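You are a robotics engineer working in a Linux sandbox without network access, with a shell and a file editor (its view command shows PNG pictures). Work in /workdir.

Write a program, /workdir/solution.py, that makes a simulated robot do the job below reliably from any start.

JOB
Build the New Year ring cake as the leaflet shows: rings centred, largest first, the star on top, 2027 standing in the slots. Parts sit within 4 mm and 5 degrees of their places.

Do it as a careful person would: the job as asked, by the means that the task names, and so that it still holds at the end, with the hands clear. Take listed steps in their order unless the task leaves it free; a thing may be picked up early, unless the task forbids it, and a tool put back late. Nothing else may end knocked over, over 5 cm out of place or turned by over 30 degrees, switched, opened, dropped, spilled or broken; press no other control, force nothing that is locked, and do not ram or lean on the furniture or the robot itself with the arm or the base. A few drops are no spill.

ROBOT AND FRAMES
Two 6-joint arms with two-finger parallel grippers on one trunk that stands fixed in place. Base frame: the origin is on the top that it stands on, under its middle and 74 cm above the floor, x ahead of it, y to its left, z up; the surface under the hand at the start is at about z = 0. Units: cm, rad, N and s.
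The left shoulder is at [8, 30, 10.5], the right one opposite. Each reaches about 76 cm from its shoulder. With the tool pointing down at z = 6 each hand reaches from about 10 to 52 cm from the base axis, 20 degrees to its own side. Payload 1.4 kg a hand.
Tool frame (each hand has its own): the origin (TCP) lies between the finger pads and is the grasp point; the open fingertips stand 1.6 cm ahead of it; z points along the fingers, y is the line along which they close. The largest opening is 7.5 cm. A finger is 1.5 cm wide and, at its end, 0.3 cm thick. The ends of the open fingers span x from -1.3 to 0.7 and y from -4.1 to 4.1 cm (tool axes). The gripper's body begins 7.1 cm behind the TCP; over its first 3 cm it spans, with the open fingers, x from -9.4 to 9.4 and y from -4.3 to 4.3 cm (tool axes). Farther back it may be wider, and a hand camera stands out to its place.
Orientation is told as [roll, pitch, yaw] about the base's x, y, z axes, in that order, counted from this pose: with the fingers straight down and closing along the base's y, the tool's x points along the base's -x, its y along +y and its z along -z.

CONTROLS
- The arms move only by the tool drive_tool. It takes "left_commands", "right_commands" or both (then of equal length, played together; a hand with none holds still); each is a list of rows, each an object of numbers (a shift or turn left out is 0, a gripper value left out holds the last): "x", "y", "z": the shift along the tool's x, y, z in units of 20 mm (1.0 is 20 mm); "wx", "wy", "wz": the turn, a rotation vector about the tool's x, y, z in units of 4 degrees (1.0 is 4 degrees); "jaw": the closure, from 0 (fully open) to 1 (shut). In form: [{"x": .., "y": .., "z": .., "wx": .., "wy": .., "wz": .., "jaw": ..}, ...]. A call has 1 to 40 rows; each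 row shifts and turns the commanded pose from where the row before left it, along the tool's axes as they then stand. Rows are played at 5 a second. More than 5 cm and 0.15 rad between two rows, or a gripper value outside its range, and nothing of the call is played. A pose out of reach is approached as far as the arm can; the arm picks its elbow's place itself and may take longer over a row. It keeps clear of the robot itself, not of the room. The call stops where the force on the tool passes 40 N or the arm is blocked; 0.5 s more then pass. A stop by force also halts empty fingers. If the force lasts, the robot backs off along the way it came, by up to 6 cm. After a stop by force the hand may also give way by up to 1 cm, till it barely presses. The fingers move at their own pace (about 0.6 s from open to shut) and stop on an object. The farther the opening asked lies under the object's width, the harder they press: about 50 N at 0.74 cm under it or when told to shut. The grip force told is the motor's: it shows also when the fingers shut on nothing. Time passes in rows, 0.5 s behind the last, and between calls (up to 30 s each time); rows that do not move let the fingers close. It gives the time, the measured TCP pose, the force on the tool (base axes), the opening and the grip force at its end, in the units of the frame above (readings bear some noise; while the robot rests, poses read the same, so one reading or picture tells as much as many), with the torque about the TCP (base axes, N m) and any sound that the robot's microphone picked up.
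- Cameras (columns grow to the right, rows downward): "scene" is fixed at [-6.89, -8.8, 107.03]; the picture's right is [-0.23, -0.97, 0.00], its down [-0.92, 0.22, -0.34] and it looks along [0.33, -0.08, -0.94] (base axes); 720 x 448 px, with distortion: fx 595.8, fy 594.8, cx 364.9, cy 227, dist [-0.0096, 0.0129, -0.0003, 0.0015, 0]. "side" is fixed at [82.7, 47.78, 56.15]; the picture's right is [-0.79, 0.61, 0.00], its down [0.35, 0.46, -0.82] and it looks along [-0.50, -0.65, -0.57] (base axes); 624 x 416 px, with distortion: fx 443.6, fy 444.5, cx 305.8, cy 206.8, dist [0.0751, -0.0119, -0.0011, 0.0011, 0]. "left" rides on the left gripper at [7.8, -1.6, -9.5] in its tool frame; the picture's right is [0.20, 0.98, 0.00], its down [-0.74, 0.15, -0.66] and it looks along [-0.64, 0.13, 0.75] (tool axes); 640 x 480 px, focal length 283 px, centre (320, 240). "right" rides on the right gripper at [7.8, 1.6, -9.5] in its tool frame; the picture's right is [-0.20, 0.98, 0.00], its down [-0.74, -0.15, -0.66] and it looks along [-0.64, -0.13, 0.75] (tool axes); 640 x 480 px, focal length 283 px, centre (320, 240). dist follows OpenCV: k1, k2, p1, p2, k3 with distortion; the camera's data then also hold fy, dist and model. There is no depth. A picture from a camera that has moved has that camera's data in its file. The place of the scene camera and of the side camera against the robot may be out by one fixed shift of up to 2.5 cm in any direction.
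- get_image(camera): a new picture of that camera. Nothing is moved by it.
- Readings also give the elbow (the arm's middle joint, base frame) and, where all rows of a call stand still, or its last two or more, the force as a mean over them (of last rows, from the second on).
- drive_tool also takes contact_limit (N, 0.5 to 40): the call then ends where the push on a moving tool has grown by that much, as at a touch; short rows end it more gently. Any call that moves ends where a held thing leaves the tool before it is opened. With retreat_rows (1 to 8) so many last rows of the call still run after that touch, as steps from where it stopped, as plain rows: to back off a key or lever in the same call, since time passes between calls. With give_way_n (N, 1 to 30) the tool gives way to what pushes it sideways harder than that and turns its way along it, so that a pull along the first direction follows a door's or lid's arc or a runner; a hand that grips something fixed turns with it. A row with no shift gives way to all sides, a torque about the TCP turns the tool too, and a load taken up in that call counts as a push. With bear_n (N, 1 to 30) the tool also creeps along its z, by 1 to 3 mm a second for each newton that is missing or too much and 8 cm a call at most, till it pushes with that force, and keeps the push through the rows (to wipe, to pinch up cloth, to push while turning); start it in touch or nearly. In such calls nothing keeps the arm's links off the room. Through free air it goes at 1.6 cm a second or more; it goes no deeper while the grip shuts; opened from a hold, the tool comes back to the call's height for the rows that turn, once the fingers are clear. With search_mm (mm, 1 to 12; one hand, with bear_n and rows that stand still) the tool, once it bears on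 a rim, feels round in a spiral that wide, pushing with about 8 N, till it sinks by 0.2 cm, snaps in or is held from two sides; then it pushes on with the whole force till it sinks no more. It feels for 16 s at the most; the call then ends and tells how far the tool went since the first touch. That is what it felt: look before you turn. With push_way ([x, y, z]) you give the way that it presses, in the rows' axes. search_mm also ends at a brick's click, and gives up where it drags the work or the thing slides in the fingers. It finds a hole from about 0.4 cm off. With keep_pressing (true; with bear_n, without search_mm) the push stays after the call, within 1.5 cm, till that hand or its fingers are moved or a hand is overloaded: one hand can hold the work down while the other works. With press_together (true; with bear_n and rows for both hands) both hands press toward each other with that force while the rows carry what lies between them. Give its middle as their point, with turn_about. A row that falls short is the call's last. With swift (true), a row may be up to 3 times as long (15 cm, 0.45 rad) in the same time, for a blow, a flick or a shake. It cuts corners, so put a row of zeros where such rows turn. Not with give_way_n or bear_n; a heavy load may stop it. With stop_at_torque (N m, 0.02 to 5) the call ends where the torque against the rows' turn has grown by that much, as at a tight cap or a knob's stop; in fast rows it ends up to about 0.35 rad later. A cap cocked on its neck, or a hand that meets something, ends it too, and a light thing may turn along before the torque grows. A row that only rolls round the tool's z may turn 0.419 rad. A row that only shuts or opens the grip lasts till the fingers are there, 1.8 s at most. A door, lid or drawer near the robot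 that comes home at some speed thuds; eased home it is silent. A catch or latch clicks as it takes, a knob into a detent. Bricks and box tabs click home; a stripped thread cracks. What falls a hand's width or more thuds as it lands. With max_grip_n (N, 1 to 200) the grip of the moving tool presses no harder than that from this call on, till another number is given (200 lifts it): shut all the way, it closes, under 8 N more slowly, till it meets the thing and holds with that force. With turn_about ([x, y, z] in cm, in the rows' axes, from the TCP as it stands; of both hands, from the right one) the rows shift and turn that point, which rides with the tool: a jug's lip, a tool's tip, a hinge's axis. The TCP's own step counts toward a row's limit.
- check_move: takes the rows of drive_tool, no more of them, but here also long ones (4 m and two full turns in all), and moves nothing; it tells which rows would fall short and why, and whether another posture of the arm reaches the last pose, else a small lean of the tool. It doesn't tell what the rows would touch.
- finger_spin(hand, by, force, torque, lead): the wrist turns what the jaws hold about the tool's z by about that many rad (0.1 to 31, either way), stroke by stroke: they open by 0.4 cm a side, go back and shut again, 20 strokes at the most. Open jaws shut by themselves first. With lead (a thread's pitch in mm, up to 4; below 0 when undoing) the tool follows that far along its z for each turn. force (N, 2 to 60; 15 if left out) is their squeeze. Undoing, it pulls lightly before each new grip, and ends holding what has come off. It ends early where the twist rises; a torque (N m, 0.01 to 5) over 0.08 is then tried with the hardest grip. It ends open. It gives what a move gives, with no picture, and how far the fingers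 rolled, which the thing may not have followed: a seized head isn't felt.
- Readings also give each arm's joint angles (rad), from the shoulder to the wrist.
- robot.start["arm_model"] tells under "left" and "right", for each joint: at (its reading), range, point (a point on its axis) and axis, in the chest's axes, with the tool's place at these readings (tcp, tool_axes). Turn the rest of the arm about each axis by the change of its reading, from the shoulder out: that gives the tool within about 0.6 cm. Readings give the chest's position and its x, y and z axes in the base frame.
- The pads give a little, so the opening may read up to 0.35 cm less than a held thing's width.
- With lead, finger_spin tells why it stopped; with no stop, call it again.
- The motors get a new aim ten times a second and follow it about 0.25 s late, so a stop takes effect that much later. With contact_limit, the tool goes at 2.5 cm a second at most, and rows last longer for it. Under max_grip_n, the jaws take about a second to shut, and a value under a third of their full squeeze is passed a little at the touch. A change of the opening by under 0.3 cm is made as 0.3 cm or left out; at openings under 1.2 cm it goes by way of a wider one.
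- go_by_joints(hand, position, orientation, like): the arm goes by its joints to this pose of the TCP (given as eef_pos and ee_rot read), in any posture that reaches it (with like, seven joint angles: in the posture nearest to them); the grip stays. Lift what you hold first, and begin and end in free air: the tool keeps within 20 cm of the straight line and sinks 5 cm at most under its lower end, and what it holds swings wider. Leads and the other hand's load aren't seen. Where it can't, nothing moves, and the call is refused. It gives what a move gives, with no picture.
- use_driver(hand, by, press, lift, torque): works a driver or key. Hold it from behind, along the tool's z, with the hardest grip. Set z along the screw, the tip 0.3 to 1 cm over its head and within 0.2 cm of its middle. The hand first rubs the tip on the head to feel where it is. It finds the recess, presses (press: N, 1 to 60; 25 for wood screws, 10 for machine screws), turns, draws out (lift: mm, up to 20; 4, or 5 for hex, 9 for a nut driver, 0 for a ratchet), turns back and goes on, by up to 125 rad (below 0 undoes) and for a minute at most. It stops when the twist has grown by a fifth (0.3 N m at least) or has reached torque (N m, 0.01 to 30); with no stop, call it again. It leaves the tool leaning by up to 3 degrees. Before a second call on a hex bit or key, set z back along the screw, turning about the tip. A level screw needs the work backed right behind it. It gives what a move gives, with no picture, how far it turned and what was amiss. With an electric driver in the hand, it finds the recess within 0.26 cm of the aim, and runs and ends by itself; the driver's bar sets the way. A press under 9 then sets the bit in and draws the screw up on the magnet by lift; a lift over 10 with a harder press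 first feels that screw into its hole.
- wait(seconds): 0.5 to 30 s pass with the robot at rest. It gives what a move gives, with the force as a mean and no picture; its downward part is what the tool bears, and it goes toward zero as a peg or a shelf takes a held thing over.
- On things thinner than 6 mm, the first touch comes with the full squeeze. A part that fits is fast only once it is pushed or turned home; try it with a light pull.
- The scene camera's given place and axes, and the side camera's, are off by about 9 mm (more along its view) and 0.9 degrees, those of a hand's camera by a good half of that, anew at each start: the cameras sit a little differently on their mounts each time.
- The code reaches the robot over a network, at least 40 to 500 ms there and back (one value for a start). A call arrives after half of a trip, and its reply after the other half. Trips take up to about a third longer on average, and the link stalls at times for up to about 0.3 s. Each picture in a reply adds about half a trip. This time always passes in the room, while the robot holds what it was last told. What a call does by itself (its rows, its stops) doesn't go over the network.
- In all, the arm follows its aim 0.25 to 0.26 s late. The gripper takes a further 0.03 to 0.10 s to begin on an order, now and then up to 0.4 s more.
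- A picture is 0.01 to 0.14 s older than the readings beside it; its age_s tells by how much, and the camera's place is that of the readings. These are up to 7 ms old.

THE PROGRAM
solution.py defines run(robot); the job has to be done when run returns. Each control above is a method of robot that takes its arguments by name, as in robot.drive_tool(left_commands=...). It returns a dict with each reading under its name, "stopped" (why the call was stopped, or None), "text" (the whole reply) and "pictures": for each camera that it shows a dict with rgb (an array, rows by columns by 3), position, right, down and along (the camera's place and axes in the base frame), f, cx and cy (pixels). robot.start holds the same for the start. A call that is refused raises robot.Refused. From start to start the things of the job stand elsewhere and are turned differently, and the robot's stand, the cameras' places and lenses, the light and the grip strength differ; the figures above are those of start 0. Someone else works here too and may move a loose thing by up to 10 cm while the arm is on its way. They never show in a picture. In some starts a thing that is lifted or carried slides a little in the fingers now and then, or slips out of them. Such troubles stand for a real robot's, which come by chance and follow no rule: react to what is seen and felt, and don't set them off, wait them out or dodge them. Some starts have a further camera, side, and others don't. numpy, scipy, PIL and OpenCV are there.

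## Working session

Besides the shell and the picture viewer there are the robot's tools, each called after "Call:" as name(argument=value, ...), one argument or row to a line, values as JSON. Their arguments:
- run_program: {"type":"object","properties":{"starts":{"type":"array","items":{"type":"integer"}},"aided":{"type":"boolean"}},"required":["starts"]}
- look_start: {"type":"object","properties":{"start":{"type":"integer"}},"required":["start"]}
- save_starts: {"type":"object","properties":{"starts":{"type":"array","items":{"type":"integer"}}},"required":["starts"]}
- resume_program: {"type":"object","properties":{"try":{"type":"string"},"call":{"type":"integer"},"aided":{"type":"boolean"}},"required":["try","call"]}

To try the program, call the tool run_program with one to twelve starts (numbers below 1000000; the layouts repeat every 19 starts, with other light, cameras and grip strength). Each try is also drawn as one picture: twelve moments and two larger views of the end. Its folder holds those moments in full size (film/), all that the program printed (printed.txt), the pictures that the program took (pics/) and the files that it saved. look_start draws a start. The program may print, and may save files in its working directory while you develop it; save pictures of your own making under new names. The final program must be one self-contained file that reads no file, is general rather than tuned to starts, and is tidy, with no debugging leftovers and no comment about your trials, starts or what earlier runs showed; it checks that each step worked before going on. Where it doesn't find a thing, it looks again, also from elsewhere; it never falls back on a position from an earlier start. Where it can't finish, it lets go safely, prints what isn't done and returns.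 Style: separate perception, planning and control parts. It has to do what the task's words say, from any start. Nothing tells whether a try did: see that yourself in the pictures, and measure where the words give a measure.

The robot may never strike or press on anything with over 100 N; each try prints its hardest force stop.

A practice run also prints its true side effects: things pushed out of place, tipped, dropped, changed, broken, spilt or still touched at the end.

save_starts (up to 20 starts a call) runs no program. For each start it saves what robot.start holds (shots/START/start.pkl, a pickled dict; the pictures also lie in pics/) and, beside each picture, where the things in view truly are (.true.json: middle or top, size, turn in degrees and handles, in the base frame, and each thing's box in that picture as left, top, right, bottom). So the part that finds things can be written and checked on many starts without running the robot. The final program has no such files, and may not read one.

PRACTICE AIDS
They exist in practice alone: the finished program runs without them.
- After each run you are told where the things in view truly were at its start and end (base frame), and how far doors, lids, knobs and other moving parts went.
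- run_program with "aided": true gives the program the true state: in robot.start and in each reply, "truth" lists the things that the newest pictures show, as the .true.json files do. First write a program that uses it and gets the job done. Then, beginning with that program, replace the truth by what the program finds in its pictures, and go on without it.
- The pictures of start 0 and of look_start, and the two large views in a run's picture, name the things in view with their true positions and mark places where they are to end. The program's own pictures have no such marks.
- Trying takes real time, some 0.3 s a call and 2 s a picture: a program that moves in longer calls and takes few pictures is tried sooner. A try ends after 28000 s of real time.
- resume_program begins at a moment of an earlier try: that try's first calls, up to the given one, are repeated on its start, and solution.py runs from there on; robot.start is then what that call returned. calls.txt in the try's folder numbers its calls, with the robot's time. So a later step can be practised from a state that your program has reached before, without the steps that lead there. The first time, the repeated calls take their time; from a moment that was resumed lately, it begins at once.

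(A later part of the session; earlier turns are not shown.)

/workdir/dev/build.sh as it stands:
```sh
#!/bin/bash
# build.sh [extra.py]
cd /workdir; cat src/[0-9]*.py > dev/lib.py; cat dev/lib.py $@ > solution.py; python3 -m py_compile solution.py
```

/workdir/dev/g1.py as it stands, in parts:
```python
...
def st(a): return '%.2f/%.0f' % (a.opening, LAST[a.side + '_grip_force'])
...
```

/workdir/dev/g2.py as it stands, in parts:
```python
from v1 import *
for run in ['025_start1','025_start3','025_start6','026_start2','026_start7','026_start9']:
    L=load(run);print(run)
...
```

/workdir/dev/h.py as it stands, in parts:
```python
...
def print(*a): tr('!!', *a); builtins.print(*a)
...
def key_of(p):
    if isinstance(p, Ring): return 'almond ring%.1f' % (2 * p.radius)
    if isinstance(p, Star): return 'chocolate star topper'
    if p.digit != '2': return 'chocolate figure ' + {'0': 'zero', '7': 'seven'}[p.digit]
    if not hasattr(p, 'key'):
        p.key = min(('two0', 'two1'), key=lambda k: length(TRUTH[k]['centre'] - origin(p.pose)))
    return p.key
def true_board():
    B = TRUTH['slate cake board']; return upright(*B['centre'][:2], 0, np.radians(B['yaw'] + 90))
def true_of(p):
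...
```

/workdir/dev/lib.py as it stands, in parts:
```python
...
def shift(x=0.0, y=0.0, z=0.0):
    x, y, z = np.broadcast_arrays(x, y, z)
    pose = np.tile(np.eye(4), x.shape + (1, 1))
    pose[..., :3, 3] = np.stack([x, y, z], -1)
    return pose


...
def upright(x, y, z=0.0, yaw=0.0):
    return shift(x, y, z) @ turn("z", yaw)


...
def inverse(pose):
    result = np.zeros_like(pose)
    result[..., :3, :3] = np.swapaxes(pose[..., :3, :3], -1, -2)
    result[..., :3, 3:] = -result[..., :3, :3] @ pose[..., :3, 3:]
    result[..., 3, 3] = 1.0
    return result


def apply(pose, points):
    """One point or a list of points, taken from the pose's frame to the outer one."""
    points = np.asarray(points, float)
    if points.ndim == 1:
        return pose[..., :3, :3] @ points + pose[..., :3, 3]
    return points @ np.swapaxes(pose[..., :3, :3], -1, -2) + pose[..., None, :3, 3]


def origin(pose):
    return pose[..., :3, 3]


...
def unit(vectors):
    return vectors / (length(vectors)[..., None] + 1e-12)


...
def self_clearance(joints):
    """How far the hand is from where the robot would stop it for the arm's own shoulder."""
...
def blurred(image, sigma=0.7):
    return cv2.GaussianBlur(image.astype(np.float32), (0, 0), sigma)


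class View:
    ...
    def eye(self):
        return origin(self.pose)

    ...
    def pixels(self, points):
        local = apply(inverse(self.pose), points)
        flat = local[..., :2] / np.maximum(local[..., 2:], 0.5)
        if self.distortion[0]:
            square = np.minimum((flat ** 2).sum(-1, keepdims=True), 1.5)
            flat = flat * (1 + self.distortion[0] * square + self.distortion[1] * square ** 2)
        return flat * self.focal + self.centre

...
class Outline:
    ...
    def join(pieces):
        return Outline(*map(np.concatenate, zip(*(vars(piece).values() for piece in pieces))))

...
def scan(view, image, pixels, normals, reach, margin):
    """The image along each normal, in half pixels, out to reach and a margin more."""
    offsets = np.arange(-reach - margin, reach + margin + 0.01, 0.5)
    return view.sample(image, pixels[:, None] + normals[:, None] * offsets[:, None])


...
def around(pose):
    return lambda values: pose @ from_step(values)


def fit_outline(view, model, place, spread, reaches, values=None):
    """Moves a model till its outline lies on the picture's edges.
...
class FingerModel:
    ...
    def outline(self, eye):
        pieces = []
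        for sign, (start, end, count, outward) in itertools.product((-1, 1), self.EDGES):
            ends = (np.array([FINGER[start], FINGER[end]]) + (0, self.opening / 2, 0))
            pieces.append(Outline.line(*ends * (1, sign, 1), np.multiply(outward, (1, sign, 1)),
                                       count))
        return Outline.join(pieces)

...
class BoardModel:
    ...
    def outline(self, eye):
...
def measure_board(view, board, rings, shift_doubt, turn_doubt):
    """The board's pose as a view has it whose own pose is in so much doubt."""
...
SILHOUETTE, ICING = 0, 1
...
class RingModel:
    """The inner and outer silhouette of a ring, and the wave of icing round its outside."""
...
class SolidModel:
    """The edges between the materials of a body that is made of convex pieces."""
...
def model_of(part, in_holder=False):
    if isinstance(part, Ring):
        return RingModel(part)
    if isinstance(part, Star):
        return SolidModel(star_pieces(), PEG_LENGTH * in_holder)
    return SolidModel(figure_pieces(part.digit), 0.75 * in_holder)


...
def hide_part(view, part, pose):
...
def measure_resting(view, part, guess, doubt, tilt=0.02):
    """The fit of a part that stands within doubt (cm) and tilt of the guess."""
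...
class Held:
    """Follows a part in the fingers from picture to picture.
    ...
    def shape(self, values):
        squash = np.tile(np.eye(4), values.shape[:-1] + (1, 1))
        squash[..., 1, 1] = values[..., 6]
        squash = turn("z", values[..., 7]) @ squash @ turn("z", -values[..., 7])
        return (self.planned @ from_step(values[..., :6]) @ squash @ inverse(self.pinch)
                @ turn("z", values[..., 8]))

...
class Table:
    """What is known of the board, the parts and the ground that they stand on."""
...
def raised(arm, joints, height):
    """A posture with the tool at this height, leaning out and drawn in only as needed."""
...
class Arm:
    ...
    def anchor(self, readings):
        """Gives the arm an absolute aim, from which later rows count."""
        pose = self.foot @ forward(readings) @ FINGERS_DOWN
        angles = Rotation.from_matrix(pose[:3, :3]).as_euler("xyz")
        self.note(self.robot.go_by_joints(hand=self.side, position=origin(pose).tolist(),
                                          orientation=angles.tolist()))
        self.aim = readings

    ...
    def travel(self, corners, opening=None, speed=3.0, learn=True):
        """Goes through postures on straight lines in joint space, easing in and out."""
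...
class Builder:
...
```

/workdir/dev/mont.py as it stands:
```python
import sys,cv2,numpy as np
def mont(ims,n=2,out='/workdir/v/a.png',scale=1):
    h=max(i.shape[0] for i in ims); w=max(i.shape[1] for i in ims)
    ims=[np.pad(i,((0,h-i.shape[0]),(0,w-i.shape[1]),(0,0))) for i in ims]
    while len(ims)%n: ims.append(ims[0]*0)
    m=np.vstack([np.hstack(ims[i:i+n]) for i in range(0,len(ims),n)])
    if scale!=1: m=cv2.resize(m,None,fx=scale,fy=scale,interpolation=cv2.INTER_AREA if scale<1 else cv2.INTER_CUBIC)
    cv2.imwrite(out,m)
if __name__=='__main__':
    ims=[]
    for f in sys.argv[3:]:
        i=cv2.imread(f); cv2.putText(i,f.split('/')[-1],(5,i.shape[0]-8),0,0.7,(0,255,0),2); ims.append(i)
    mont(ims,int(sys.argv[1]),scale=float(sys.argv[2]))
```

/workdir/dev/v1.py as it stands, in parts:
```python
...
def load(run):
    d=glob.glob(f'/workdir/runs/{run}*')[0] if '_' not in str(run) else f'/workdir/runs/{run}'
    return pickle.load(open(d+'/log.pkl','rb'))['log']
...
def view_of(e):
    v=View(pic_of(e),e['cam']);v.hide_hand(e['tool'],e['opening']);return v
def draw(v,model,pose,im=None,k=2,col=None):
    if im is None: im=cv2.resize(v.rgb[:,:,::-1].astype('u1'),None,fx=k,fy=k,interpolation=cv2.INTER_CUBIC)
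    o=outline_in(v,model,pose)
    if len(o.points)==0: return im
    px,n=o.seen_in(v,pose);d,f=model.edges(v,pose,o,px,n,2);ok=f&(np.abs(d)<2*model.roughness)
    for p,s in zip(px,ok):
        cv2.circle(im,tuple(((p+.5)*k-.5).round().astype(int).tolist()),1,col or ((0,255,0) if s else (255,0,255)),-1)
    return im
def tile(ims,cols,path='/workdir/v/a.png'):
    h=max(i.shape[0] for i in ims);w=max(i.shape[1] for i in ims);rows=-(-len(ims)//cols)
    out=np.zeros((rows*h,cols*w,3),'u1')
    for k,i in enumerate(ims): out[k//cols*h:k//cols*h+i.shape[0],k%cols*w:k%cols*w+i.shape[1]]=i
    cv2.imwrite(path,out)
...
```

```bash
cd /workdir; awk '$1>=783 && $1<=935' runs/026_start7/trace.txt | cut -c1-165 | head -70
```

```text
 783     #130 rest 0.5  0.86/114 step [ 0.06 -0.07 -0.12] err [-0.08 -0.24 -0.16] T0/0 OFF [0.   0.04] z0.0 T0 Y30
 783         judged [-0.09 -0.02 -0.11] board 1.00/87
 783 the star right cost 2.1 width 4.3 pitch -0.4 [25.2 -1.8  0.4] -> [ 44.4  -20.54  14.2 ]
 787     #131 rest 1.5  0.83/122 step [0.49 0.46 0.06] err [0.57 0.4  0.01] T1/0 
 792     #132 rest 0.4  0.90/136 step [-0.2   0.01  0.12] err [0.37 0.4  0.12] T1/0 
 800     #133 held 0.85 4.26/11 [ 0.18  0.01  0.21  0.02  0.01 -0.01  1.  ] err [0.42 0.36 0.2 ] T1/0 
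 803     #134 held 0.85 4.26/10 [ 0.24  0.01  0.2   0.02  0.02 -0.01  1.  ] err [0.42 0.21 0.24] T1/1 
 808     #135 held 0.81 4.26/10 [ 0.26  0.02  0.18  0.02  0.02 -0.01  1.  ] err [ 0.23 -0.37 -0.22] T0/1 OFF [-0.5   0.34] z2.8 T1 Y0
 808     #135 rest 0.2  0.85/99 step [ 0.03  0.   -0.04] err [-0.01 -0.37 -0.2 ] T0/0 
 808         seat [-0.01 -0.33 -0.2 ] board 1.00/58
 815     #136 held 0.77 4.26/10 [ 0.27  0.01  0.18  0.02  0.02 -0.01  1.  ] err [ 0.24 -0.28 -0.27] T0/1 OFF [-0.2  -0.06] z1.5 T1 Y-1
 815     #136 rest 0.2  0.80/84 step [ 0.02  0.01 -0.05] err [-0.01 -0.26 -0.2 ] T0/0 
 815         seat [-0.   -0.22 -0.2 ] board 1.00/57
 820     #137 held 0.77 4.26/10 [ 0.28  0.01  0.17  0.02  0.02 -0.01  1.  ] err [ 0.25 -0.19 -0.25] T0/1 OFF [-0.3  -0.06] z1.3 T1 Y-1
 820     #137 rest 0.2  0.83/83 step [-0.01  0.03 -0.03] err [-0.07 -0.17 -0.16] T0/0 
 820         seat [-0.07 -0.13 -0.16] board 1.00/56
 824     #138 held 0.81 4.26/10 [ 0.29  0.01  0.16  0.02  0.01 -0.01  1.  ] err [ 0.22 -0.18 -0.26] T0/1 OFF [-0.4   0.04] z1.3 T1 Y-1
 824     #138 rest 0.2  0.80/79 step [ 0.01  0.04 -0.04] err [-0.07 -0.14 -0.15] T0/0 
 824         seat [-0.06 -0.1  -0.15] board 1.00/59
 831     lowered to 0.05 [4.5 2.4 3.2]
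 831     #139 held 0.76 4.26/11 [ 0.29  0.    0.17  0.02  0.03 -0.01  1.  ] err [ 0.27 -0.32 -0.3 ] T0/0 OFF [-0.5   0.14] z-0.1 T0 Y-1
 837     #140 rest 0.5  0.85/130 step [-0.17  0.08 -0.12] err [ 0.07 -0.23 -0.22] T0/0 OFF [-0.5   0.14] z-0.1 T0 Y-1
 837         judged [-0.43  0.09 -0.21] board 1.00/66
 837 the star right cost 2.0 width 4.3 pitch -0.5 [ 43.97 -20.46  13.99] -> [ 44.4  -20.54  14.2 ]
 839     #141 rest 1.5  0.83/126 step [ 0.09 -0.19 -0.04] err [ 0.17 -0.25 -0.2 ] T0/0 
 847     #142 rest 0.4  0.82/117 step [-0.03 -0.11 -0.03] err [ 0.13 -0.35 -0.23] T0/0 
 854     #143 held 0.72 4.23/11 [-0.01  0.02 -0.11 -0.    0.03 -0.    1.  ] err [ 0.29 -0.39 -0.28] T0/0 OFF [-0.5   0.14] z-0.1 T0 Y-1
 856    ** MOVED almond ring5.2 [44.0, -20.4, 14.5] -61.0 -> [43.7, -20.5, 14.5] -61.0 tilt 0
 856     #144 held 0.77 4.23/12 [ 0.    0.02 -0.12 -0.    0.03 -0.01  1.  ] err [ 0.33 -0.38 -0.24] T1/1 OFF [-0.8   0.04] z2.1 T1 Y-1
 859     #145 held 0.80 4.23/11 [ 0.02  0.02 -0.13 -0.    0.04 -0.01  1.  ] err [ 0.26 -0.16 -0.24] T0/1 OFF [-0.3   0.14] z2.8 T1 Y0
 859     #145 rest 0.2  0.73/92 step [-0.56  0.01 -0.19] err [ 0.1  -0.17 -0.31] T0/0 
 859         seat [-0.6  -0.13 -0.31] board 1.00/38
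 864     #146 held 0.72 4.23/12 [ 0.03  0.01 -0.14 -0.    0.03 -0.01  1.  ] err [ 0.35 -0.37 -0.25] T0/1 OFF [-0.9   0.24] z1.2 T1 Y0
 864     #146 rest 0.2  0.66/67 step [-0.48  0.01 -0.21] err [ 0.17 -0.34 -0.36] T0/0 
 864         seat [-0.53 -0.3  -0.36] board 1.00/41
 869     #147 held 0.69 4.23/12 [ 0.03  0.01 -0.14 -0.    0.03 -0.01  1.  ] err [ 0.26 -0.36 -0.26] T0/0 OFF [-1.1   0.04] z0.9 T0 Y0
 869     #147 rest 0.2  0.57/46 step [-0.42  0.07 -0.28] err [ 0.24 -0.29 -0.42] T0/0 
 869         seat [-0.46 -0.24 -0.42] board 1.00/45
 874     #148 held 0.75 4.23/12 [ 0.03  0.01 -0.14 -0.    0.03 -0.01  1.  ] err [ 0.35 -0.28 -0.27] T0/1 OFF [-0.8   0.04] z1.2 T1 Y0
 874     #148 rest 0.2  0.65/67 step [-0.52  0.03 -0.18] err [ 0.12 -0.27 -0.33] T0/0 
 874         seat [-0.58 -0.23 -0.33] board 1.00/41
 880     lowered to 0.18 [6.1 1.9 4.8]
 880     #149 held 0.69 4.23/11 [ 0.01  0.   -0.15 -0.    0.04 -0.02  1.  ] err [ 0.3  -0.38 -0.25] T0/0 OFF [-1.    0.04] z-0.1 T0 Y0
 887     #150 rest 0.5  0.84/126 step [-0.1   0.1  -0.03] err [ 0.21 -0.25 -0.31] T0/0 OFF [-1.    0.04] z-0.1 T0 Y0
 887         judged [-0.86 -0.02 -0.3 ] board 1.00/45
 887 the star right cost 2.0 width 4.3 pitch -0.5 [ 43.54 -20.57  13.9 ] -> [ 44.4  -20.54  14.2 ]
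 889     #151 rest 1.5  0.83/126 step [ 0.02 -0.19 -0.04] err [ 0.18 -0.26 -0.3 ] T0/0 
 895     #152 rest 0.4  0.86/125 step [ 0.02 -0.11  0.06] err [ 0.21 -0.37 -0.24] T0/0 
 902     #153 held 0.66 4.26/10 [ 0.15 -0.01 -0.01  0.   -0.07  0.    1.  ] err [ 0.28 -0.29 -0.42] T3/0 OFF [-1.   -0.06] z-0.1 T0 Y0
 905     #154 held 0.85 4.26/10 [ 0.3  -0.01  0.06  0.01 -0.01 -0.04  1.  ] err [ 0.33 -0.33 -0.32] T0/0 OFF [-1.2  -0.06] z2.2 T0 Y0
 908     #155 held 0.84 4.26/10 [ 0.32 -0.01  0.05  0.01 -0.   -0.05  1.  ] err [ 0.29 -0.18 -0.33] T0/0 OFF [-0.5   0.24] z2.9 T0 Y2
 908     #155 rest 0.2  0.77/98 step [-0.95 -0.07 -0.26] err [ 0.17 -0.16 -0.46] T0/0 
 908         seat [-1.03 -0.22 -0.46] board 1.00/45
 914     #156 held 0.74 4.26/11 [ 0.32 -0.02  0.05  0.01 -0.01 -0.06  1.  ] err [ 0.32 -0.27 -0.24] T0/1 OFF [-1.7  -0.06] z0.9 T1 Y2
 914     #156 rest 0.2  0.44/28 step [-0.49  0.01 -0.29] err [ 0.66 -0.14 -0.41] T0/0 
 914         seat None board 1.00/56
 920     #157 held 0.73 4.26/10 [ 0.33 -0.02  0.05  0.01  0.   -0.06  1.  ] err [ 0.31 -0.36 -0.22] T1/1 OFF [-1.7   0.04] z0.9 T1 Y2
 920     #157 rest 0.2  0.38/24 step [-0.51  0.04 -0.28] err [ 0.66 -0.19 -0.39] T0/0 
 920         seat None board 1.00/57
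 924     #158 held 0.77 4.26/10 [ 0.34 -0.02  0.04  0.01 -0.02 -0.06  1.  ] err [ 0.32 -0.3  -0.33] T0/1 OFF [-1.4   0.04] z1.1 T1 Y3
 924     #158 rest 0.2  0.49/49 step [-0.58 -0.09 -0.56] err [ 0.55 -0.25 -0.71] T0/0 
 924         seat None board 1.00/53
 928    ** MOVED almond ring5.2 [43.1, -20.6, 14.5] -62.0 -> [42.7, -20.5, 14.5] -62.0 tilt 0
 931     lowered to 0.23 [3.  1.2 4. ]
 931     #159 held 0.73 4.26/11 [ 0.33 -0.02  0.09  0.01 -0.01 -0.06  1.  ] err [ 0.4  -0.26 -0.28] T0/0 OFF [-1.6   0.04] z-0.1 T0 Y3
```

```bash
cd /workdir/dev; cat > s1.py <<'EOF'
from v1 import *
L=load(sys.argv[1]);ims=[]
T=Table([np.eye(4)]*2)
for i in map(int,sys.argv[2:]):
    e=L[i];v=view_of(e);p=T.parts[e['part']]
    if 'held' in e:
        h=Held.__new__(Held);h.pinch=e['pinch'];h.planned=e['planned'];pose=e['tool']@h.shape(e['after']);m=model_of(p)
    else:
        pose=measure_resting(v,p,e['poses'][e['part']],.6).pose;m=model_of(p,True)
    im=draw(v,m,pose,k=3);c=((v.pixels(apply(pose,(0,0,2.)))+.5)*3).astype(int)
    x0=int(np.clip(c[0]-330,0,1920-660));y0=int(np.clip(c[1]-330,0,1440-660))
    ims.append(im[y0:y0+660,x0:x0+660])
tile(ims,2 if len(ims)<5 else 3)
EOF
python3 s1.py 026_start7 132 133 138 140
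```

```text
(no output)
```

View /workdir/v/a.png

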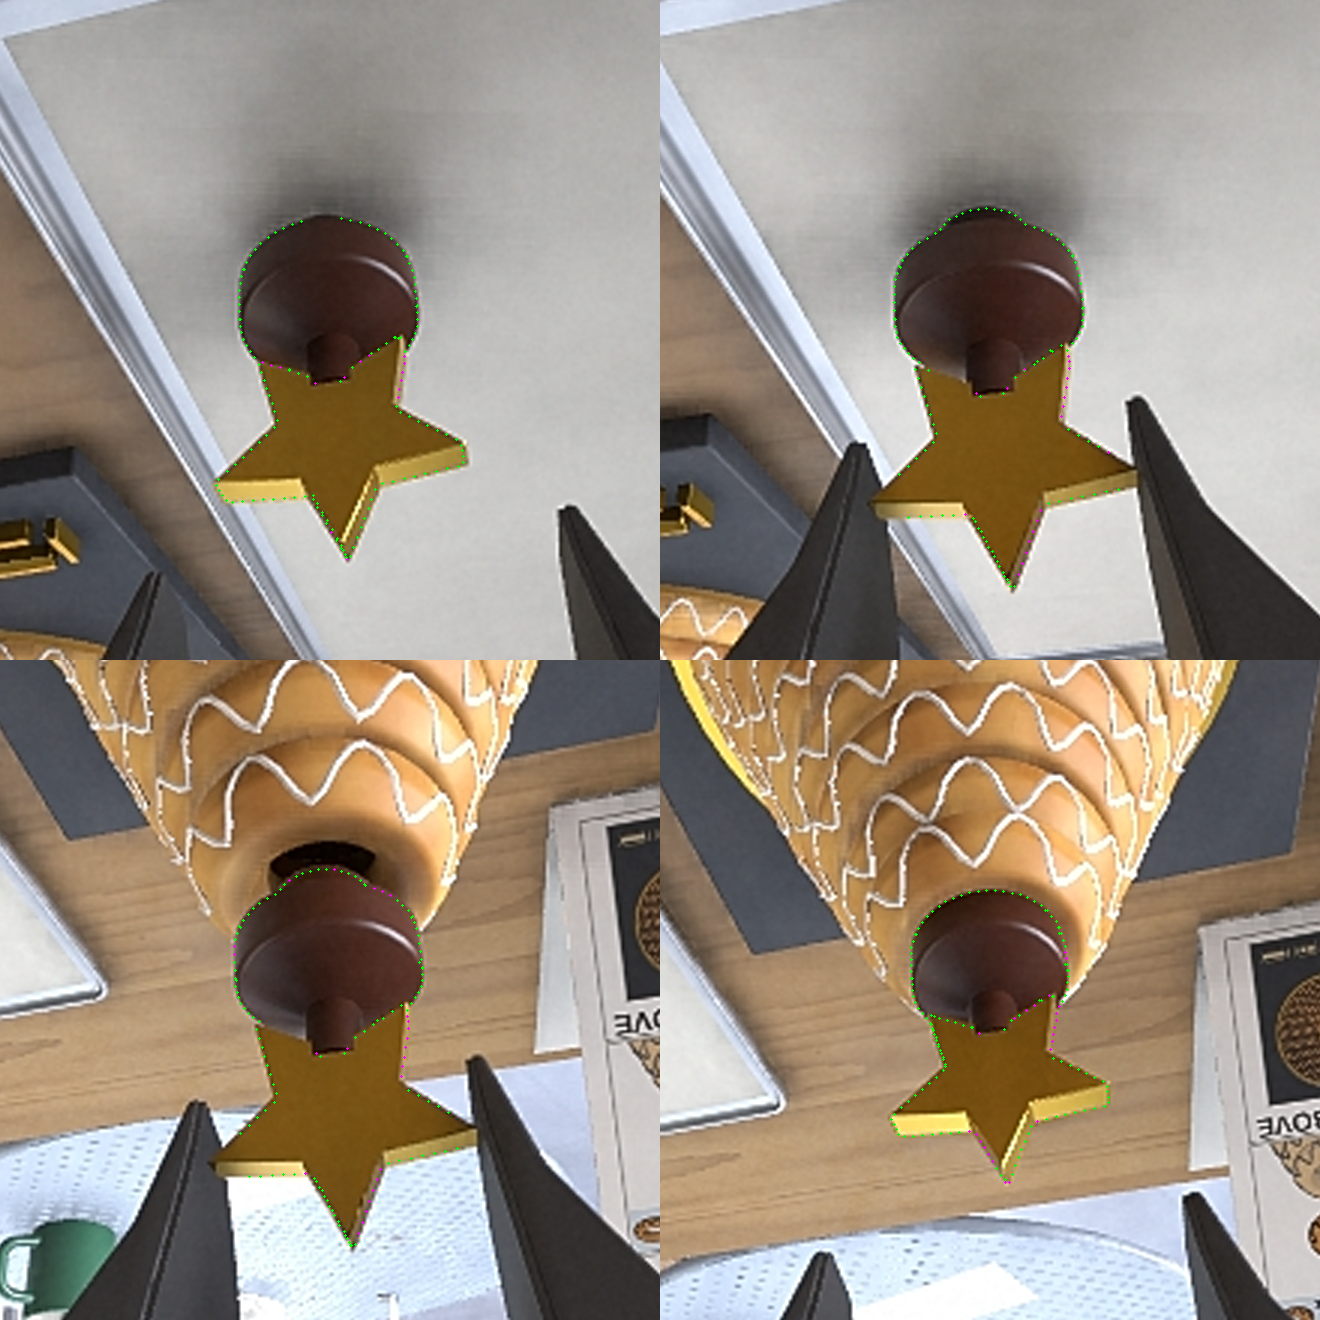

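```bash
cd /workdir/dev; cat > s2.py <<'EOF'
from v1 import *
import lib
T=Table([np.eye(4)]*2)
def tb(e):
    B=e['truth']['slate cake board'];return e['board']@inverse(upright(*B['centre'][:2],0,np.radians(B['yaw']+90)))
def refine(view,pixels,normals,offsets,gamma,w=2.0):
    if not hasattr(view,'lin') or view.g!=gamma: view.lin=blurred((view.rgb/255)**gamma,.5);view.g=gamma
    p=scan(view,view.lin,pixels+normals*offsets[:,None],normals,w,0)
    d=p[:,-1]-p[:,0]
    u=((p-p[:,:1])*d[:,None]).sum(-1)/((d*d).sum(-1)[:,None]+1e-9)
    u=np.clip(u,0,1); m=(u[:,1:]+u[:,:-1]).mean(1)/2
    return offsets+(0.5-m)*2*w
e0=SolidModel.edges;r0=RingModel.edges
def run(gamma,rgamma):
    def edges(self,view,pose,outline,pixels,normals,reach):
        o,f=e0(self,view,pose,outline,pixels,normals,reach)
        return (refine(view,pixels,normals,o,gamma) if gamma else o),f
    def redges(self,view,pose,outline,pixels,normals,reach):
        o,f=r0(self,view,pose,outline,pixels,normals,reach)
        return (np.where(outline.kind==ICING,o,refine(view,pixels,normals,o,rgamma)) if rgamma else o),f
    SolidModel.edges=edges;RingModel.edges=redges
    for name,L in LS.items():
        R=[]
        for e in L:
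            if e.get('part')!=10 or 'held' not in e or e['tool'][2,3]<17: continue
            tr=e['truth'];ring=tr['almond ring5.2'];st=tr['chocolate star topper']
            if ring['tilt']>2 or st['tilt']>3: continue
            v=view_of(e);h=Held.__new__(Held);h.pinch=e['pinch'];h.planned=e['planned'];pose=e['tool']@h.shape(e['after'])
            f=fit_outline(v,model_of(T.star),around(pose),[.5]*3+[.05]*3,(3,2,2))
            hide_part(v,T.star,f.pose)
            rc=apply(tb(e),ring['centre']);sc=apply(tb(e),st['centre'])
            b=measure_board(v,e['board'],10,.15,.005);E=b.pose@inverse(e['board'])
            g=measure_resting(v,T.rings[-1],E@shift(*(rc-(0,0,.7))),.2,.005)
            if g.share<.6: continue
            es=apply(f.pose,(0,0,3.45))-apply(E,sc);er=apply(g.pose,(0,0,.7))-apply(E,rc);ray=unit(sc-v.eye)
            R.append(np.r_[es,es@ray,er,er@unit(rc-v.eye),f.share,g.share])
            if len(R)>=14: break
        R=np.array(R);print(gamma,rgamma,name,len(R),'star',R[:,:4].mean(0),'ring',R[:,4:8].mean(0),'diff',(R[:,:3]-R[:,4:7]).mean(0),'sd',(R[:,:3]-R[:,4:7]).std(0),R[:,8:].mean(0))
LS={n:load(n) for n in ('025_start6','026_start7','026_start9')}
for g,rg in ((0,0),(1,1),(2.2,2.2)): run(g,rg)
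EOF
python3 s2.py
```

```text
0 0 025_start6 4 star [ 0.27 -0.11 -0.35  0.44] ring [-0.04  0.04 -0.14  0.08] diff [ 0.31 -0.15 -0.21] sd [0.04 0.01 0.03] [0.74 0.74]
0 0 026_start7 14 star [ 0.26 -0.09 -0.25  0.35] ring [-0.07 -0.02 -0.15  0.05] diff [ 0.33 -0.08 -0.1 ] sd [0.03 0.04 0.06] [0.76 0.74]
0 0 026_start9 4 star [ 0.33 -0.2  -0.31  0.47] ring [ 0.02 -0.07 -0.17  0.15] diff [ 0.31 -0.13 -0.14] sd [0.01 0.06 0.02] [0.82 0.78]
1 1 025_start6 4 star [ 0.09 -0.08 -0.19  0.2 ] ring [-0.03  0.04 -0.15  0.09] diff [ 0.12 -0.12 -0.04] sd [0.04 0.   0.02] [0.8  0.75]
1 1 026_start7 14 star [ 0.1  -0.09 -0.17  0.18] ring [-0.07 -0.02 -0.15  0.05] diff [ 0.18 -0.07 -0.02] sd [0.04 0.04 0.05] [0.76 0.75]
1 1 026_start9 4 star [ 0.16 -0.17 -0.18  0.25] ring [ 0.02 -0.07 -0.16  0.14] diff [ 0.14 -0.1  -0.01] sd [0.01 0.06 0.03] [0.77 0.79]
2.2 2.2 025_start6 4 star [ 0.05 -0.08 -0.15  0.15] ring [-0.04  0.03 -0.14  0.08] diff [ 0.1  -0.11 -0.01] sd [0.04 0.01 0.02] [0.79 0.75]
2.2 2.2 026_start7 14 star [ 0.09 -0.09 -0.16  0.17] ring [-0.08 -0.02 -0.14  0.04] diff [ 0.17 -0.07 -0.02] sd [0.04 0.04 0.05] [0.75 0.75]
2.2 2.2 026_start9 4 star [ 0.13 -0.17 -0.15  0.21] ring [ 0.01 -0.08 -0.16  0.14] diff [ 0.11 -0.09  0.01] sd [0.01 0.06 0.04] [0.75 0.78]
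```

```bash
cd /workdir; awk '$1>=690 && $1<=830' runs/026_start2/trace.txt | cut -c1-165 | head -50; tail -12 runs/026_start2/calls.txt
```

```text
 696     #112 rest 0.5  0.90/149 step [ 0.11  0.09 -0.24] err [ 0.1   0.23 -0.25] T0/0 OFF [ 0.1  -0.16] z0.0 T0 Y40
 696         judged [ 0.18 -0.09 -0.18] board 1.00/67
 696 the 6.4 cm ring left cost 2.0 width 6.4 pitch -0.3 [38.9 27.4  0.4] -> [39.    3.76 12.4 ]
 699     #113 rest 1.5  0.87/131 step [-0.39  0.19 -0.29] err [-0.39  0.2  -0.29] T0/0 
 702     #114 rest 0.4  0.90/133 step [-0.06 -0.12  0.01] err [-0.45  0.07 -0.28] T0/0 
 708     #115 held 0.92 5.64/2 [-0.02 -0.03  0.01  0.   -0.   -0.03  0.92] err [-0.4   0.02 -0.37] T0/0 
 710     #116 held 0.95 5.64/2 [-0.03 -0.04  0.02  0.01 -0.01 -0.04  0.92] err [-0.41  0.01 -0.4 ] T0/1 
 716     #117 held 0.62 5.64/2 [-0.47 -0.09  0.01  0.03 -0.19 -0.03  0.9 ] err [-0.29  0.24  0.4 ] T10/3 OFF [ 0.1  -0.06] z1.3 T3 Y-13
 716         seat [ 0.01  0.07 -0.07] board 1.00/70
 722     #118 held 0.60 5.64/2 [-0.47 -0.09 -0.1   0.03 -0.19 -0.03  0.88] err [-0.32  0.18  0.31] T2/1 OFF [0.2  0.04] z0.0 T1 Y-14
 722         seat [-0.06  0.04 -0.05] board 1.00/84
 727     #119 held 0.72 5.64/2 [-0.41 -0.08 -0.13  0.03 -0.14 -0.04  0.88] err [-0.2   0.08  0.04] T0/0 OFF [-0.1   0.04] z0.3 T0 Y-13
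 727         seat [-0.07 -0.01 -0.04] board 1.00/88
 732 !! row 3 steps farther than a row can; nothing moved
 732 the 6.4 cm ring left cost 1.1 width 6.4 pitch -0.3 [38.09  4.52 12.36] -> [39.    3.76 12.4 ]
 736     #120 rest 1.5  0.83/123 step [ 0.48 -0.31 -0.34] err [ 0.08  0.12 -0.28] T0/0 
 746     #121 rest 0.4  0.82/122 step [-0.04 -0.01 -0.04] err [ 0.03  0.1  -0.32] T0/0 
 762 !! the 6.4 cm ring is not in the fingers
 774 find {'name': 'almond ring', 'centre': [38.5, 4.1, 13.0], 'size': [6.4, 6.4, 1.4], 'yaw': -105.0, 'tilt': 0, 'foot_top_z': [12.3, 13.7]}
 774 the 6.4 cm ring left cost 1.1 width 6.4 pitch -0.3 [38.5  4.1 12.3] -> [39.    3.76 12.4 ]
 787     #123 rest 1.5  0.85/127 step [ 0.04  0.09 -0.28] err [ 0.04  0.09 -0.28] T0/0 
 796     #124 rest 0.4  0.86/128 step [ 0.    0.05 -0.02] err [ 0.05  0.14 -0.31] T0/0 
 814 !! the 6.4 cm ring is not in the fingers
 826 find {'name': 'almond ring', 'centre': [38.5, 4.1, 13.0], 'size': [6.4, 6.4, 1.4], 'yaw': -105.0, 'tilt': 0, 'foot_top_z': [12.3, 13.7]}
 826 the 6.4 cm ring left cost 1.1 width 6.4 pitch -0.3 [38.5  4.1 12.3] -> [39.    3.76 12.4 ]
 826 !! row 1 steps farther than a row can; nothing moved
 826 the 6.4 cm ring left cost 1.1 width 6.4 pitch -0.3 [38.5  4.1 12.3] -> [39.    3.76 12.4 ]
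 826 !! row 1 steps farther than a row can; nothing moved
 826 the 6.4 cm ring left cost 1.1 width 6.4 pitch -0.3 [38.5  4.1 12.3] -> [39.    3.76 12.4 ]
 826 !! row 1 steps farther than a row can; nothing moved
 826 the 6.4 cm ring left cost 1.1 width 6.4 pitch -0.3 [38.5  4.1 12.3] -> [39.    3.76 12.4 ]
 826 !! row 1 steps farther than a row can; nothing moved
 826 the 6.4 cm ring left cost 1.1 width 6.4 pitch -0.3 [38.5  4.1 12.3] -> [39.    3.76 12.4 ]
 826 !! row 1 steps farther than a row can; nothing moved
 826 the 6.4 cm ring left cost 1.1 width 6.4 pitch -0.3 [38.5  4.1 12.3] -> [39.    3.76 12.4 ]
 826 !! row 1 steps farther than a row can; nothing moved
 826 the 6.4 cm ring left cost 1.1 width 6.4 pitch -0.3 [38.5  4.1 12.3] -> [39.    3.76 12.4 ]
 826 !! row 1 steps farther than a row can; nothing moved
 826 Traceback (most recent call last):
437 800.2 s drive_tool
438 801.4 s drive_tool
439 802.7 s drive_tool
440 806.2 s drive_tool
441 807.2 s drive_tool
442 809.0 s drive_tool
443 810.9 s drive_tool
444 814.1 s drive_tool
445 823.0 s drive_tool
446 826.0 s drive_tool
447 826.3 s get_image
448 831.2 s wait
```

```bash
cd /workdir; sed -n 395,446p runs/026_start2/calls.txt | tr '\n' ';'; cd dev; python3 - <<'EOF'
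from v1 import *
L=load('026_start2')
for i in range(112,len(L)):
    e=L[i]
    if 'q' in e: print(i,e['side'],e['q'],origin(e['tool']),e['opening'], self_clearance(e['q']))
EOF
python3 s1.py 026_start2 116 117 119 121 2>&1 | tail -3
```

```text
395 715.7 s drive_tool;396 716.0 s get_image;397 718.7 s drive_tool;398 719.9 s drive_tool;399 721.2 s drive_tool;400 722.4 s drive_tool;401 722.7 s get_image;402 724.1 s drive_tool;403 725.4 s drive_tool;404 726.6 s drive_tool;405 726.9 s get_image;406 729.3 s drive_tool;407 730.5 s drive_tool;408 732.0 s drive_tool;409 735.8 s drive_tool;410 736.1 s get_image;411 740.5 s drive_tool;412 742.2 s drive_tool;413 743.4 s drive_tool;414 744.6 s drive_tool;415 745.9 s drive_tool;416 746.2 s get_image;417 748.8 s drive_tool;418 750.0 s drive_tool;419 751.3 s drive_tool;420 754.9 s drive_tool;421 755.9 s drive_tool;422 757.3 s drive_tool;423 759.3 s drive_tool;424 762.1 s drive_tool;425 771.1 s drive_tool;426 773.9 s drive_tool;427 774.2 s get_image;428 783.4 s drive_tool;429 786.6 s drive_tool;430 786.9 s get_image;431 790.9 s drive_tool;432 792.1 s drive_tool;433 793.4 s drive_tool;434 794.6 s drive_tool;435 795.8 s drive_tool;436 796.1 s get_image;437 800.2 s drive_tool;438 801.4 s drive_tool;439 802.7 s drive_tool;440 806.2 s drive_tool;441 807.2 s drive_tool;442 809.0 s drive_tool;443 810.9 s drive_tool;444 814.1 s drive_tool;445 823.0 s drive_tool;446 826.0 s drive_tool;112 left [-0.58  0.5   0.85  1.48  1.58 -0.05] [39.33  7.52 20.57] 2.47 10.87460434099468
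113 left [-0.07  0.08  1.85  0.92  1.63  0.17] [37.36 27.78  9.53] 7.5 12.72781141459661
114 left [-0.08  0.15  1.97  0.73  1.62  0.16] [38.28 27.59  4.47] 7.5 12.675245305858565
115 left [-0.08  0.19  2.03  0.62  1.6   0.15] [38.3  27.5   1.97] 5.64 12.68955267590234
116 left [-0.09  0.16  1.96  0.73  1.6   0.15] [38.31 27.49  4.33] 5.64 12.750679217737153
117 left [-0.67  0.53  0.98  1.34  1.52 -0.17] [39.09  3.9  16.23] 5.64 13.430779571128653
118 left [-0.65  0.72  0.73  1.53  1.57 -0.13] [39.33  3.88 14.71] 5.64 8.656315784268259
119 left [-0.66  0.71  0.75  1.52  1.57 -0.14] [39.1   3.8  14.77] 5.64 8.951890211691467
120 left [-0.68  0.3   1.1   1.29  1.52 -0.12] [36.87  5.5  22.21] 7.43 14.353292621945677
121 left [-0.68  0.34  1.2   1.14  1.52 -0.12] [38.65  4.13 18.71] 7.43 16.75343864483777
123 left [-0.68  0.34  1.05  1.31  1.51 -0.16] [37.34  5.1  22.22] 7.37 14.063400867165527
124 left [-0.68  0.35  1.19  1.15  1.51 -0.15] [38.7   3.99 18.37] 7.37 16.68222636882686
```

View /workdir/v/a.png

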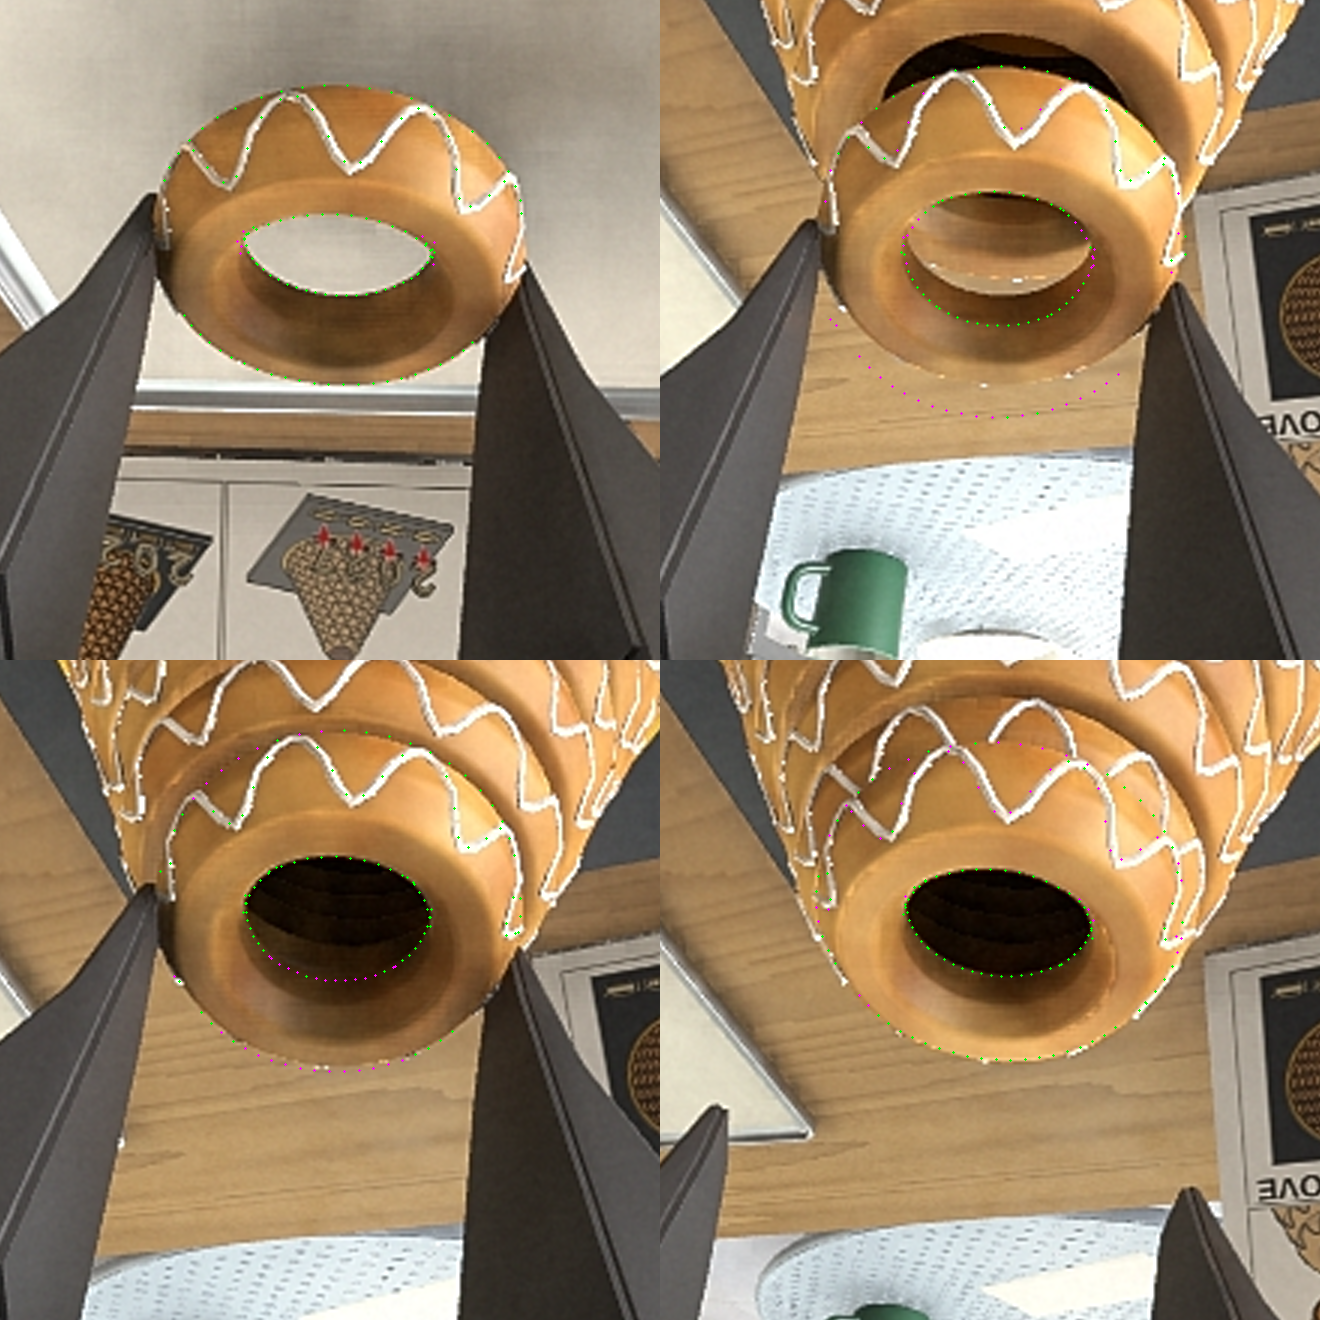

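```bash
cd /workdir; cat > dev/g3.py <<'EOF'
def build(self):
    a = self.arms[1]; a.anchor(raised(a, a.joints, 16.0))
    def show(tag): tr(tag, 'aim-read', np.round(a.aim - a.readings, 3).tolist(), 'q', a.readings, '|', ' '.join(l for l in LAST['text'].split('\n') if not re.match(r'(left|right|chest|time)', l))[:400])
    import re
    q = np.array([-0.66, 0.60, 0.75, 1.45, 1.57, -0.14])
    a.travel([q]); show('start')
    for d in (.06, .1, .13, .18, .3):
        a.travel([q + (0, 0, 0, d, 0, 0)]); show('out %.2f' % d)
        a.travel([q]); show('back')
    a.anchor(a.readings); show('anchored')
    a.anchor(a.readings); show('anchored')
    a.travel([q + (0, 0.1, -0.3, 0, 0, 0)]); show('stretch')
    a.travel([q + (0, 0.1, -0.48, 0, 0, 0)]); show('stretch')
    a.travel([q]); show('back')
    tr(LAST['text'])
Builder.build = build
EOF
dev/build.sh dev/h.py dev/g3.py
```

```text
(no output)
```

Call:
run_program(
  starts=[2],
  aided=true,
)

```text
start 2: the program crashed; ended at 32 s after 17 calls; force stops 0; side effects: none; picture: runs/028_start2/film.png
truly, at the start (base frame, cm): slate cake board middle [36.5, 3.8, 1.0], turned -91.0 degrees; almond ring middle [22.3, 38.5, 1.1], turned -89.0 degrees; almond ring middle [49.9, -35.0, 1.1], turned -96.0 degrees; almond ring middle [38.9, 27.4, 1.1], turned -89.0 degrees; almond ring middle [37.8, -21.1, 1.1], turned -96.0 degrees; almond ring middle [30.8, -35.1, 1.1], turned -96.0 degrees; almond ring middle [41.5, 42.3, 1.1], turned -89.0 degrees; almond ring middle [22.3, 38.5, 1.1], turned -89.0 degrees; almond ring middle [49.9, -35.0, 1.1], turned -96.0 degrees; almond ring middle [38.9, 27.4, 1.1], turned -89.0 degrees; almond ring middle [37.8, -21.1, 1.1], turned -96.0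 degrees; chocolate star topper middle [19.0, 23.4, 3.9], turned -89.0 degrees; chocolate figure two middle [15.9, 6.7, 3.7], turned -105.0 degrees; chocolate figure zero middle [12.8, -4.9, 3.7], turned -105.0 degrees; chocolate figure two middle [14.3, 0.9, 3.7], turned -105.0 degrees; chocolate figure seven middle [17.4, 12.4, 3.7], turned -105.0 degrees
truly, at the end (base frame, cm): slate cake board middle [36.5, 3.8, 1.0], turned -91.0 degrees; almond ring middle [22.3, 38.5, 1.1], turned -89.0 degrees; almond ring middle [49.9, -35.0, 1.1], turned -96.0 degrees; almond ring middle [38.9, 27.4, 1.1], turned -89.0 degrees; almond ring middle [37.8, -21.1, 1.1], turned -96.0 degrees; almond ring middle [30.8, -35.1, 1.1], turned -96.0 degrees; almond ring middle [41.5, 42.3, 1.1], turned -89.0 degrees; almond ring middle [22.3, 38.5, 1.1], turned -89.0 degrees; almond ring middle [49.9, -35.0, 1.1], turned -96.0 degrees; almond ring middle [38.9, 27.4, 1.1], turned -89.0 degrees; almond ring middle [37.8, -21.1, 1.1], turned -96.0 degrees; chocolate star topper middle [19.0, 23.4, 3.9], turned -89.0 degrees; chocolate figure two middle [15.9, 6.7, 3.7], turned -105.0 degrees; chocolate figure zero middle [12.8, -4.9, 3.7], turned -105.0 degrees; chocolate figure two middle [14.3, 0.9, 3.7], turned -105.0 degrees; chocolate figure seven middle [17.4, 12.4, 3.7], turned -105.0 degrees
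  r = _umath_linalg.det(a, signature=signature)
~~^^^^^^^^^^^^^^^^^^^^^^^^
    raise LinAlgError("SVD did not converge")
numpy.linalg.LinAlgError: SVD did not converge

Traceback (most recent call last):
  File "solution.py", line 1995, in run
    for p in b.table.parts: tr('END', p.name, off(p))
                                              ~~~^^^
  File "solution.py", line 1934, in off
    t = true_of(p)
  File "solution.py", line 1926, in true_of
    return TRUTH.get(key_of(p)) if TRUTH else None
                     ~~~~~~^^^
  File "solution.py", line 1921, in key_of
    p.key = min(('two0', 'two1'), key=lambda k: length(TRUTH[k]['centre'] - origin(p.pose)))
            ~~~^^^^^^^^^^^^^^^^^^^^^^^^^^^^^^^^^^^^^^^^^^^^^^^^^^^^^^^^^^^^^^^^^^^^^^^^^^^^^
  File "solution.py", line 1921, in <lambda>
    p.key = min(('two0', 'two1'), key=lambda k: length(TRUTH[k]['centre'] - origin(p.pose)))
                                                                            ~~~~~~^^^^^^^^
  File "solution.py", line 76, in origin
    return pose[..., :3, 3]
           ~~~~^^^^^^^^^^^^
TypeError: 'NoneType' object is not subscriptable
```

```bash
cd /workdir; cut -c1-500 runs/028*/trace.txt | head -50
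```

```text
   4 start aim-read [-0.002, 0.007, -0.006, -0.001, -0.005, -0.006] q [-0.66  0.61  0.74  1.46  1.56 -0.14] | 
   6 out 0.06 aim-read [-0.0, -0.017, 0.005, 0.007, 0.003, 0.002] q [-0.66  0.6   0.76  1.51  1.57 -0.14] | 
   8 back aim-read [-0.001, -0.015, 0.008, -0.009, -0.005, -0.003] q [-0.66  0.6   0.73  1.45  1.57 -0.14] | 
  10 out 0.10 aim-read [0.0, 0.017, -0.039, 0.022, 0.001, 0.004] q [-0.66  0.59  0.8   1.54  1.57 -0.14] | 
  11 back aim-read [-0.001, 0.006, -0.006, -0.006, -0.003, -0.005] q [-0.66  0.61  0.75  1.44  1.57 -0.14] | 
  13 out 0.13 aim-read [-0.003, 0.001, -0.032, 0.066, -0.003, -0.003] q [-0.66  0.58  0.79  1.52  1.57 -0.14] | 
  15 back aim-read [-0.003, 0.016, -0.024, 0.051, 0.0, 0.005] q [-0.66  0.6   0.76  1.39  1.57 -0.14] | 
  17 out 0.18 aim-read [-0.003, 0.017, -0.06, 0.119, -0.002, 0.002] q [-0.66  0.6   0.79  1.52  1.57 -0.14] | 
  19 back aim-read [-0.001, 0.018, -0.048, 0.104, -0.002, -0.003] q [-0.66  0.6   0.79  1.33  1.57 -0.14] | 
  22 out 0.30 aim-read [0.003, 0.031, -0.106, 0.234, 0.002, 0.003] q [-0.66  0.59  0.84  1.53  1.57 -0.14] | 
  24 back aim-read [0.003, 0.039, -0.087, 0.208, 0.002, -0.001] q [-0.66  0.59  0.82  1.23  1.57 -0.14] | 
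  25 anchored aim-read [-0.0, 0.001, -0.003, 0.003, -0.0, -0.0] q [-0.66  0.59  0.83  1.23  1.57 -0.14] | 
  26 anchored aim-read [0.0, 0.001, -0.003, 0.002, 0.0, 0.0] q [-0.66  0.59  0.83  1.23  1.57 -0.14] | 
  28 stretch aim-read [-0.0, -0.011, 0.027, -0.014, -0.003, 0.003] q [-0.66  0.73  0.41  1.47  1.57 -0.14] | 
  30 stretch aim-read [0.0, nan, nan, nan, -0.003, -0.003] q [-0.66   nan   nan   nan  1.57 -0.14] | 
  30 Traceback (most recent call last):
  File "solution.py", line 1989, in run
    try: b.build()
         ~~~~~~~^^
  File "solution.py", line 2011, in build
    a.travel([q]); show('back')
    ~~~~~~~~^^^^^
  File "solution.py", line 1534, in travel
    moves = steps_along(dense)
  File "solution.py", line 1444, in steps_along
    return to_step(inverse(poses[:-1]) @ poses[1:])
  File "solution.py", line 55, in to_step
    vector = Rotation.from_matrix(pose[..., :3, :3].reshape(-1, 3, 3)).as_rotvec()
             ~~~~~~~~~~~~~~~~~~~~^^^^^^^^^^^^^^^^^^^^^^^^^^^^^^^^^^^^^
  File "scipy/spatial/transform/_rotation.pyx", line 1159, in scipy.spatial.transform._rotation.Rotation.from_matrix
    u, s, vh = gufunc(a, signature=signature)
               ~~~~~~^^^^^^^^^^^^^^^^^^^^^^^^
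    raise LinAlgError("SVD did not converge")
numpy.linalg.LinAlgError: SVD did not converge

  32 END the 16.0 cm ring OFF [-16.7   34.74] z-0.8 T0 Y2
  32 END the 14.8 cm ring OFF [ 10.9  -38.76] z-2.2 T0 Y-5
  32 END the 13.6 cm ring OFF [-0.1  23.64] z-3.6 T0 Y2
  32 END the 12.4 cm ring OFF [ -1.2  -24.86] z-5.0 T0 Y-5
  32 END the 11.2 cm ring OFF [ -8.2  -38.86] z-6.4 T0 Y-5
  32 END the 10.0 cm ring OFF [ 2.5  38.54] z-7.8 T0 Y2
  32 END the 8.8 cm ring OFF [-16.7   34.74] z-9.2 T0 Y2
  32 END the 7.6 cm ring OFF [ 10.9  -38.76] z-10.6 T0 Y-5
  32 END the 6.4 cm ring OFF [-0.1  23.64] z-12.0 T0 Y2
  32 END the 5.2 cm ring OFF [ -1.2  -24.86] z-13.4 T0 Y-5
  32 END the star OFF [-20.    19.64] z-13.8 T0 Y2
```

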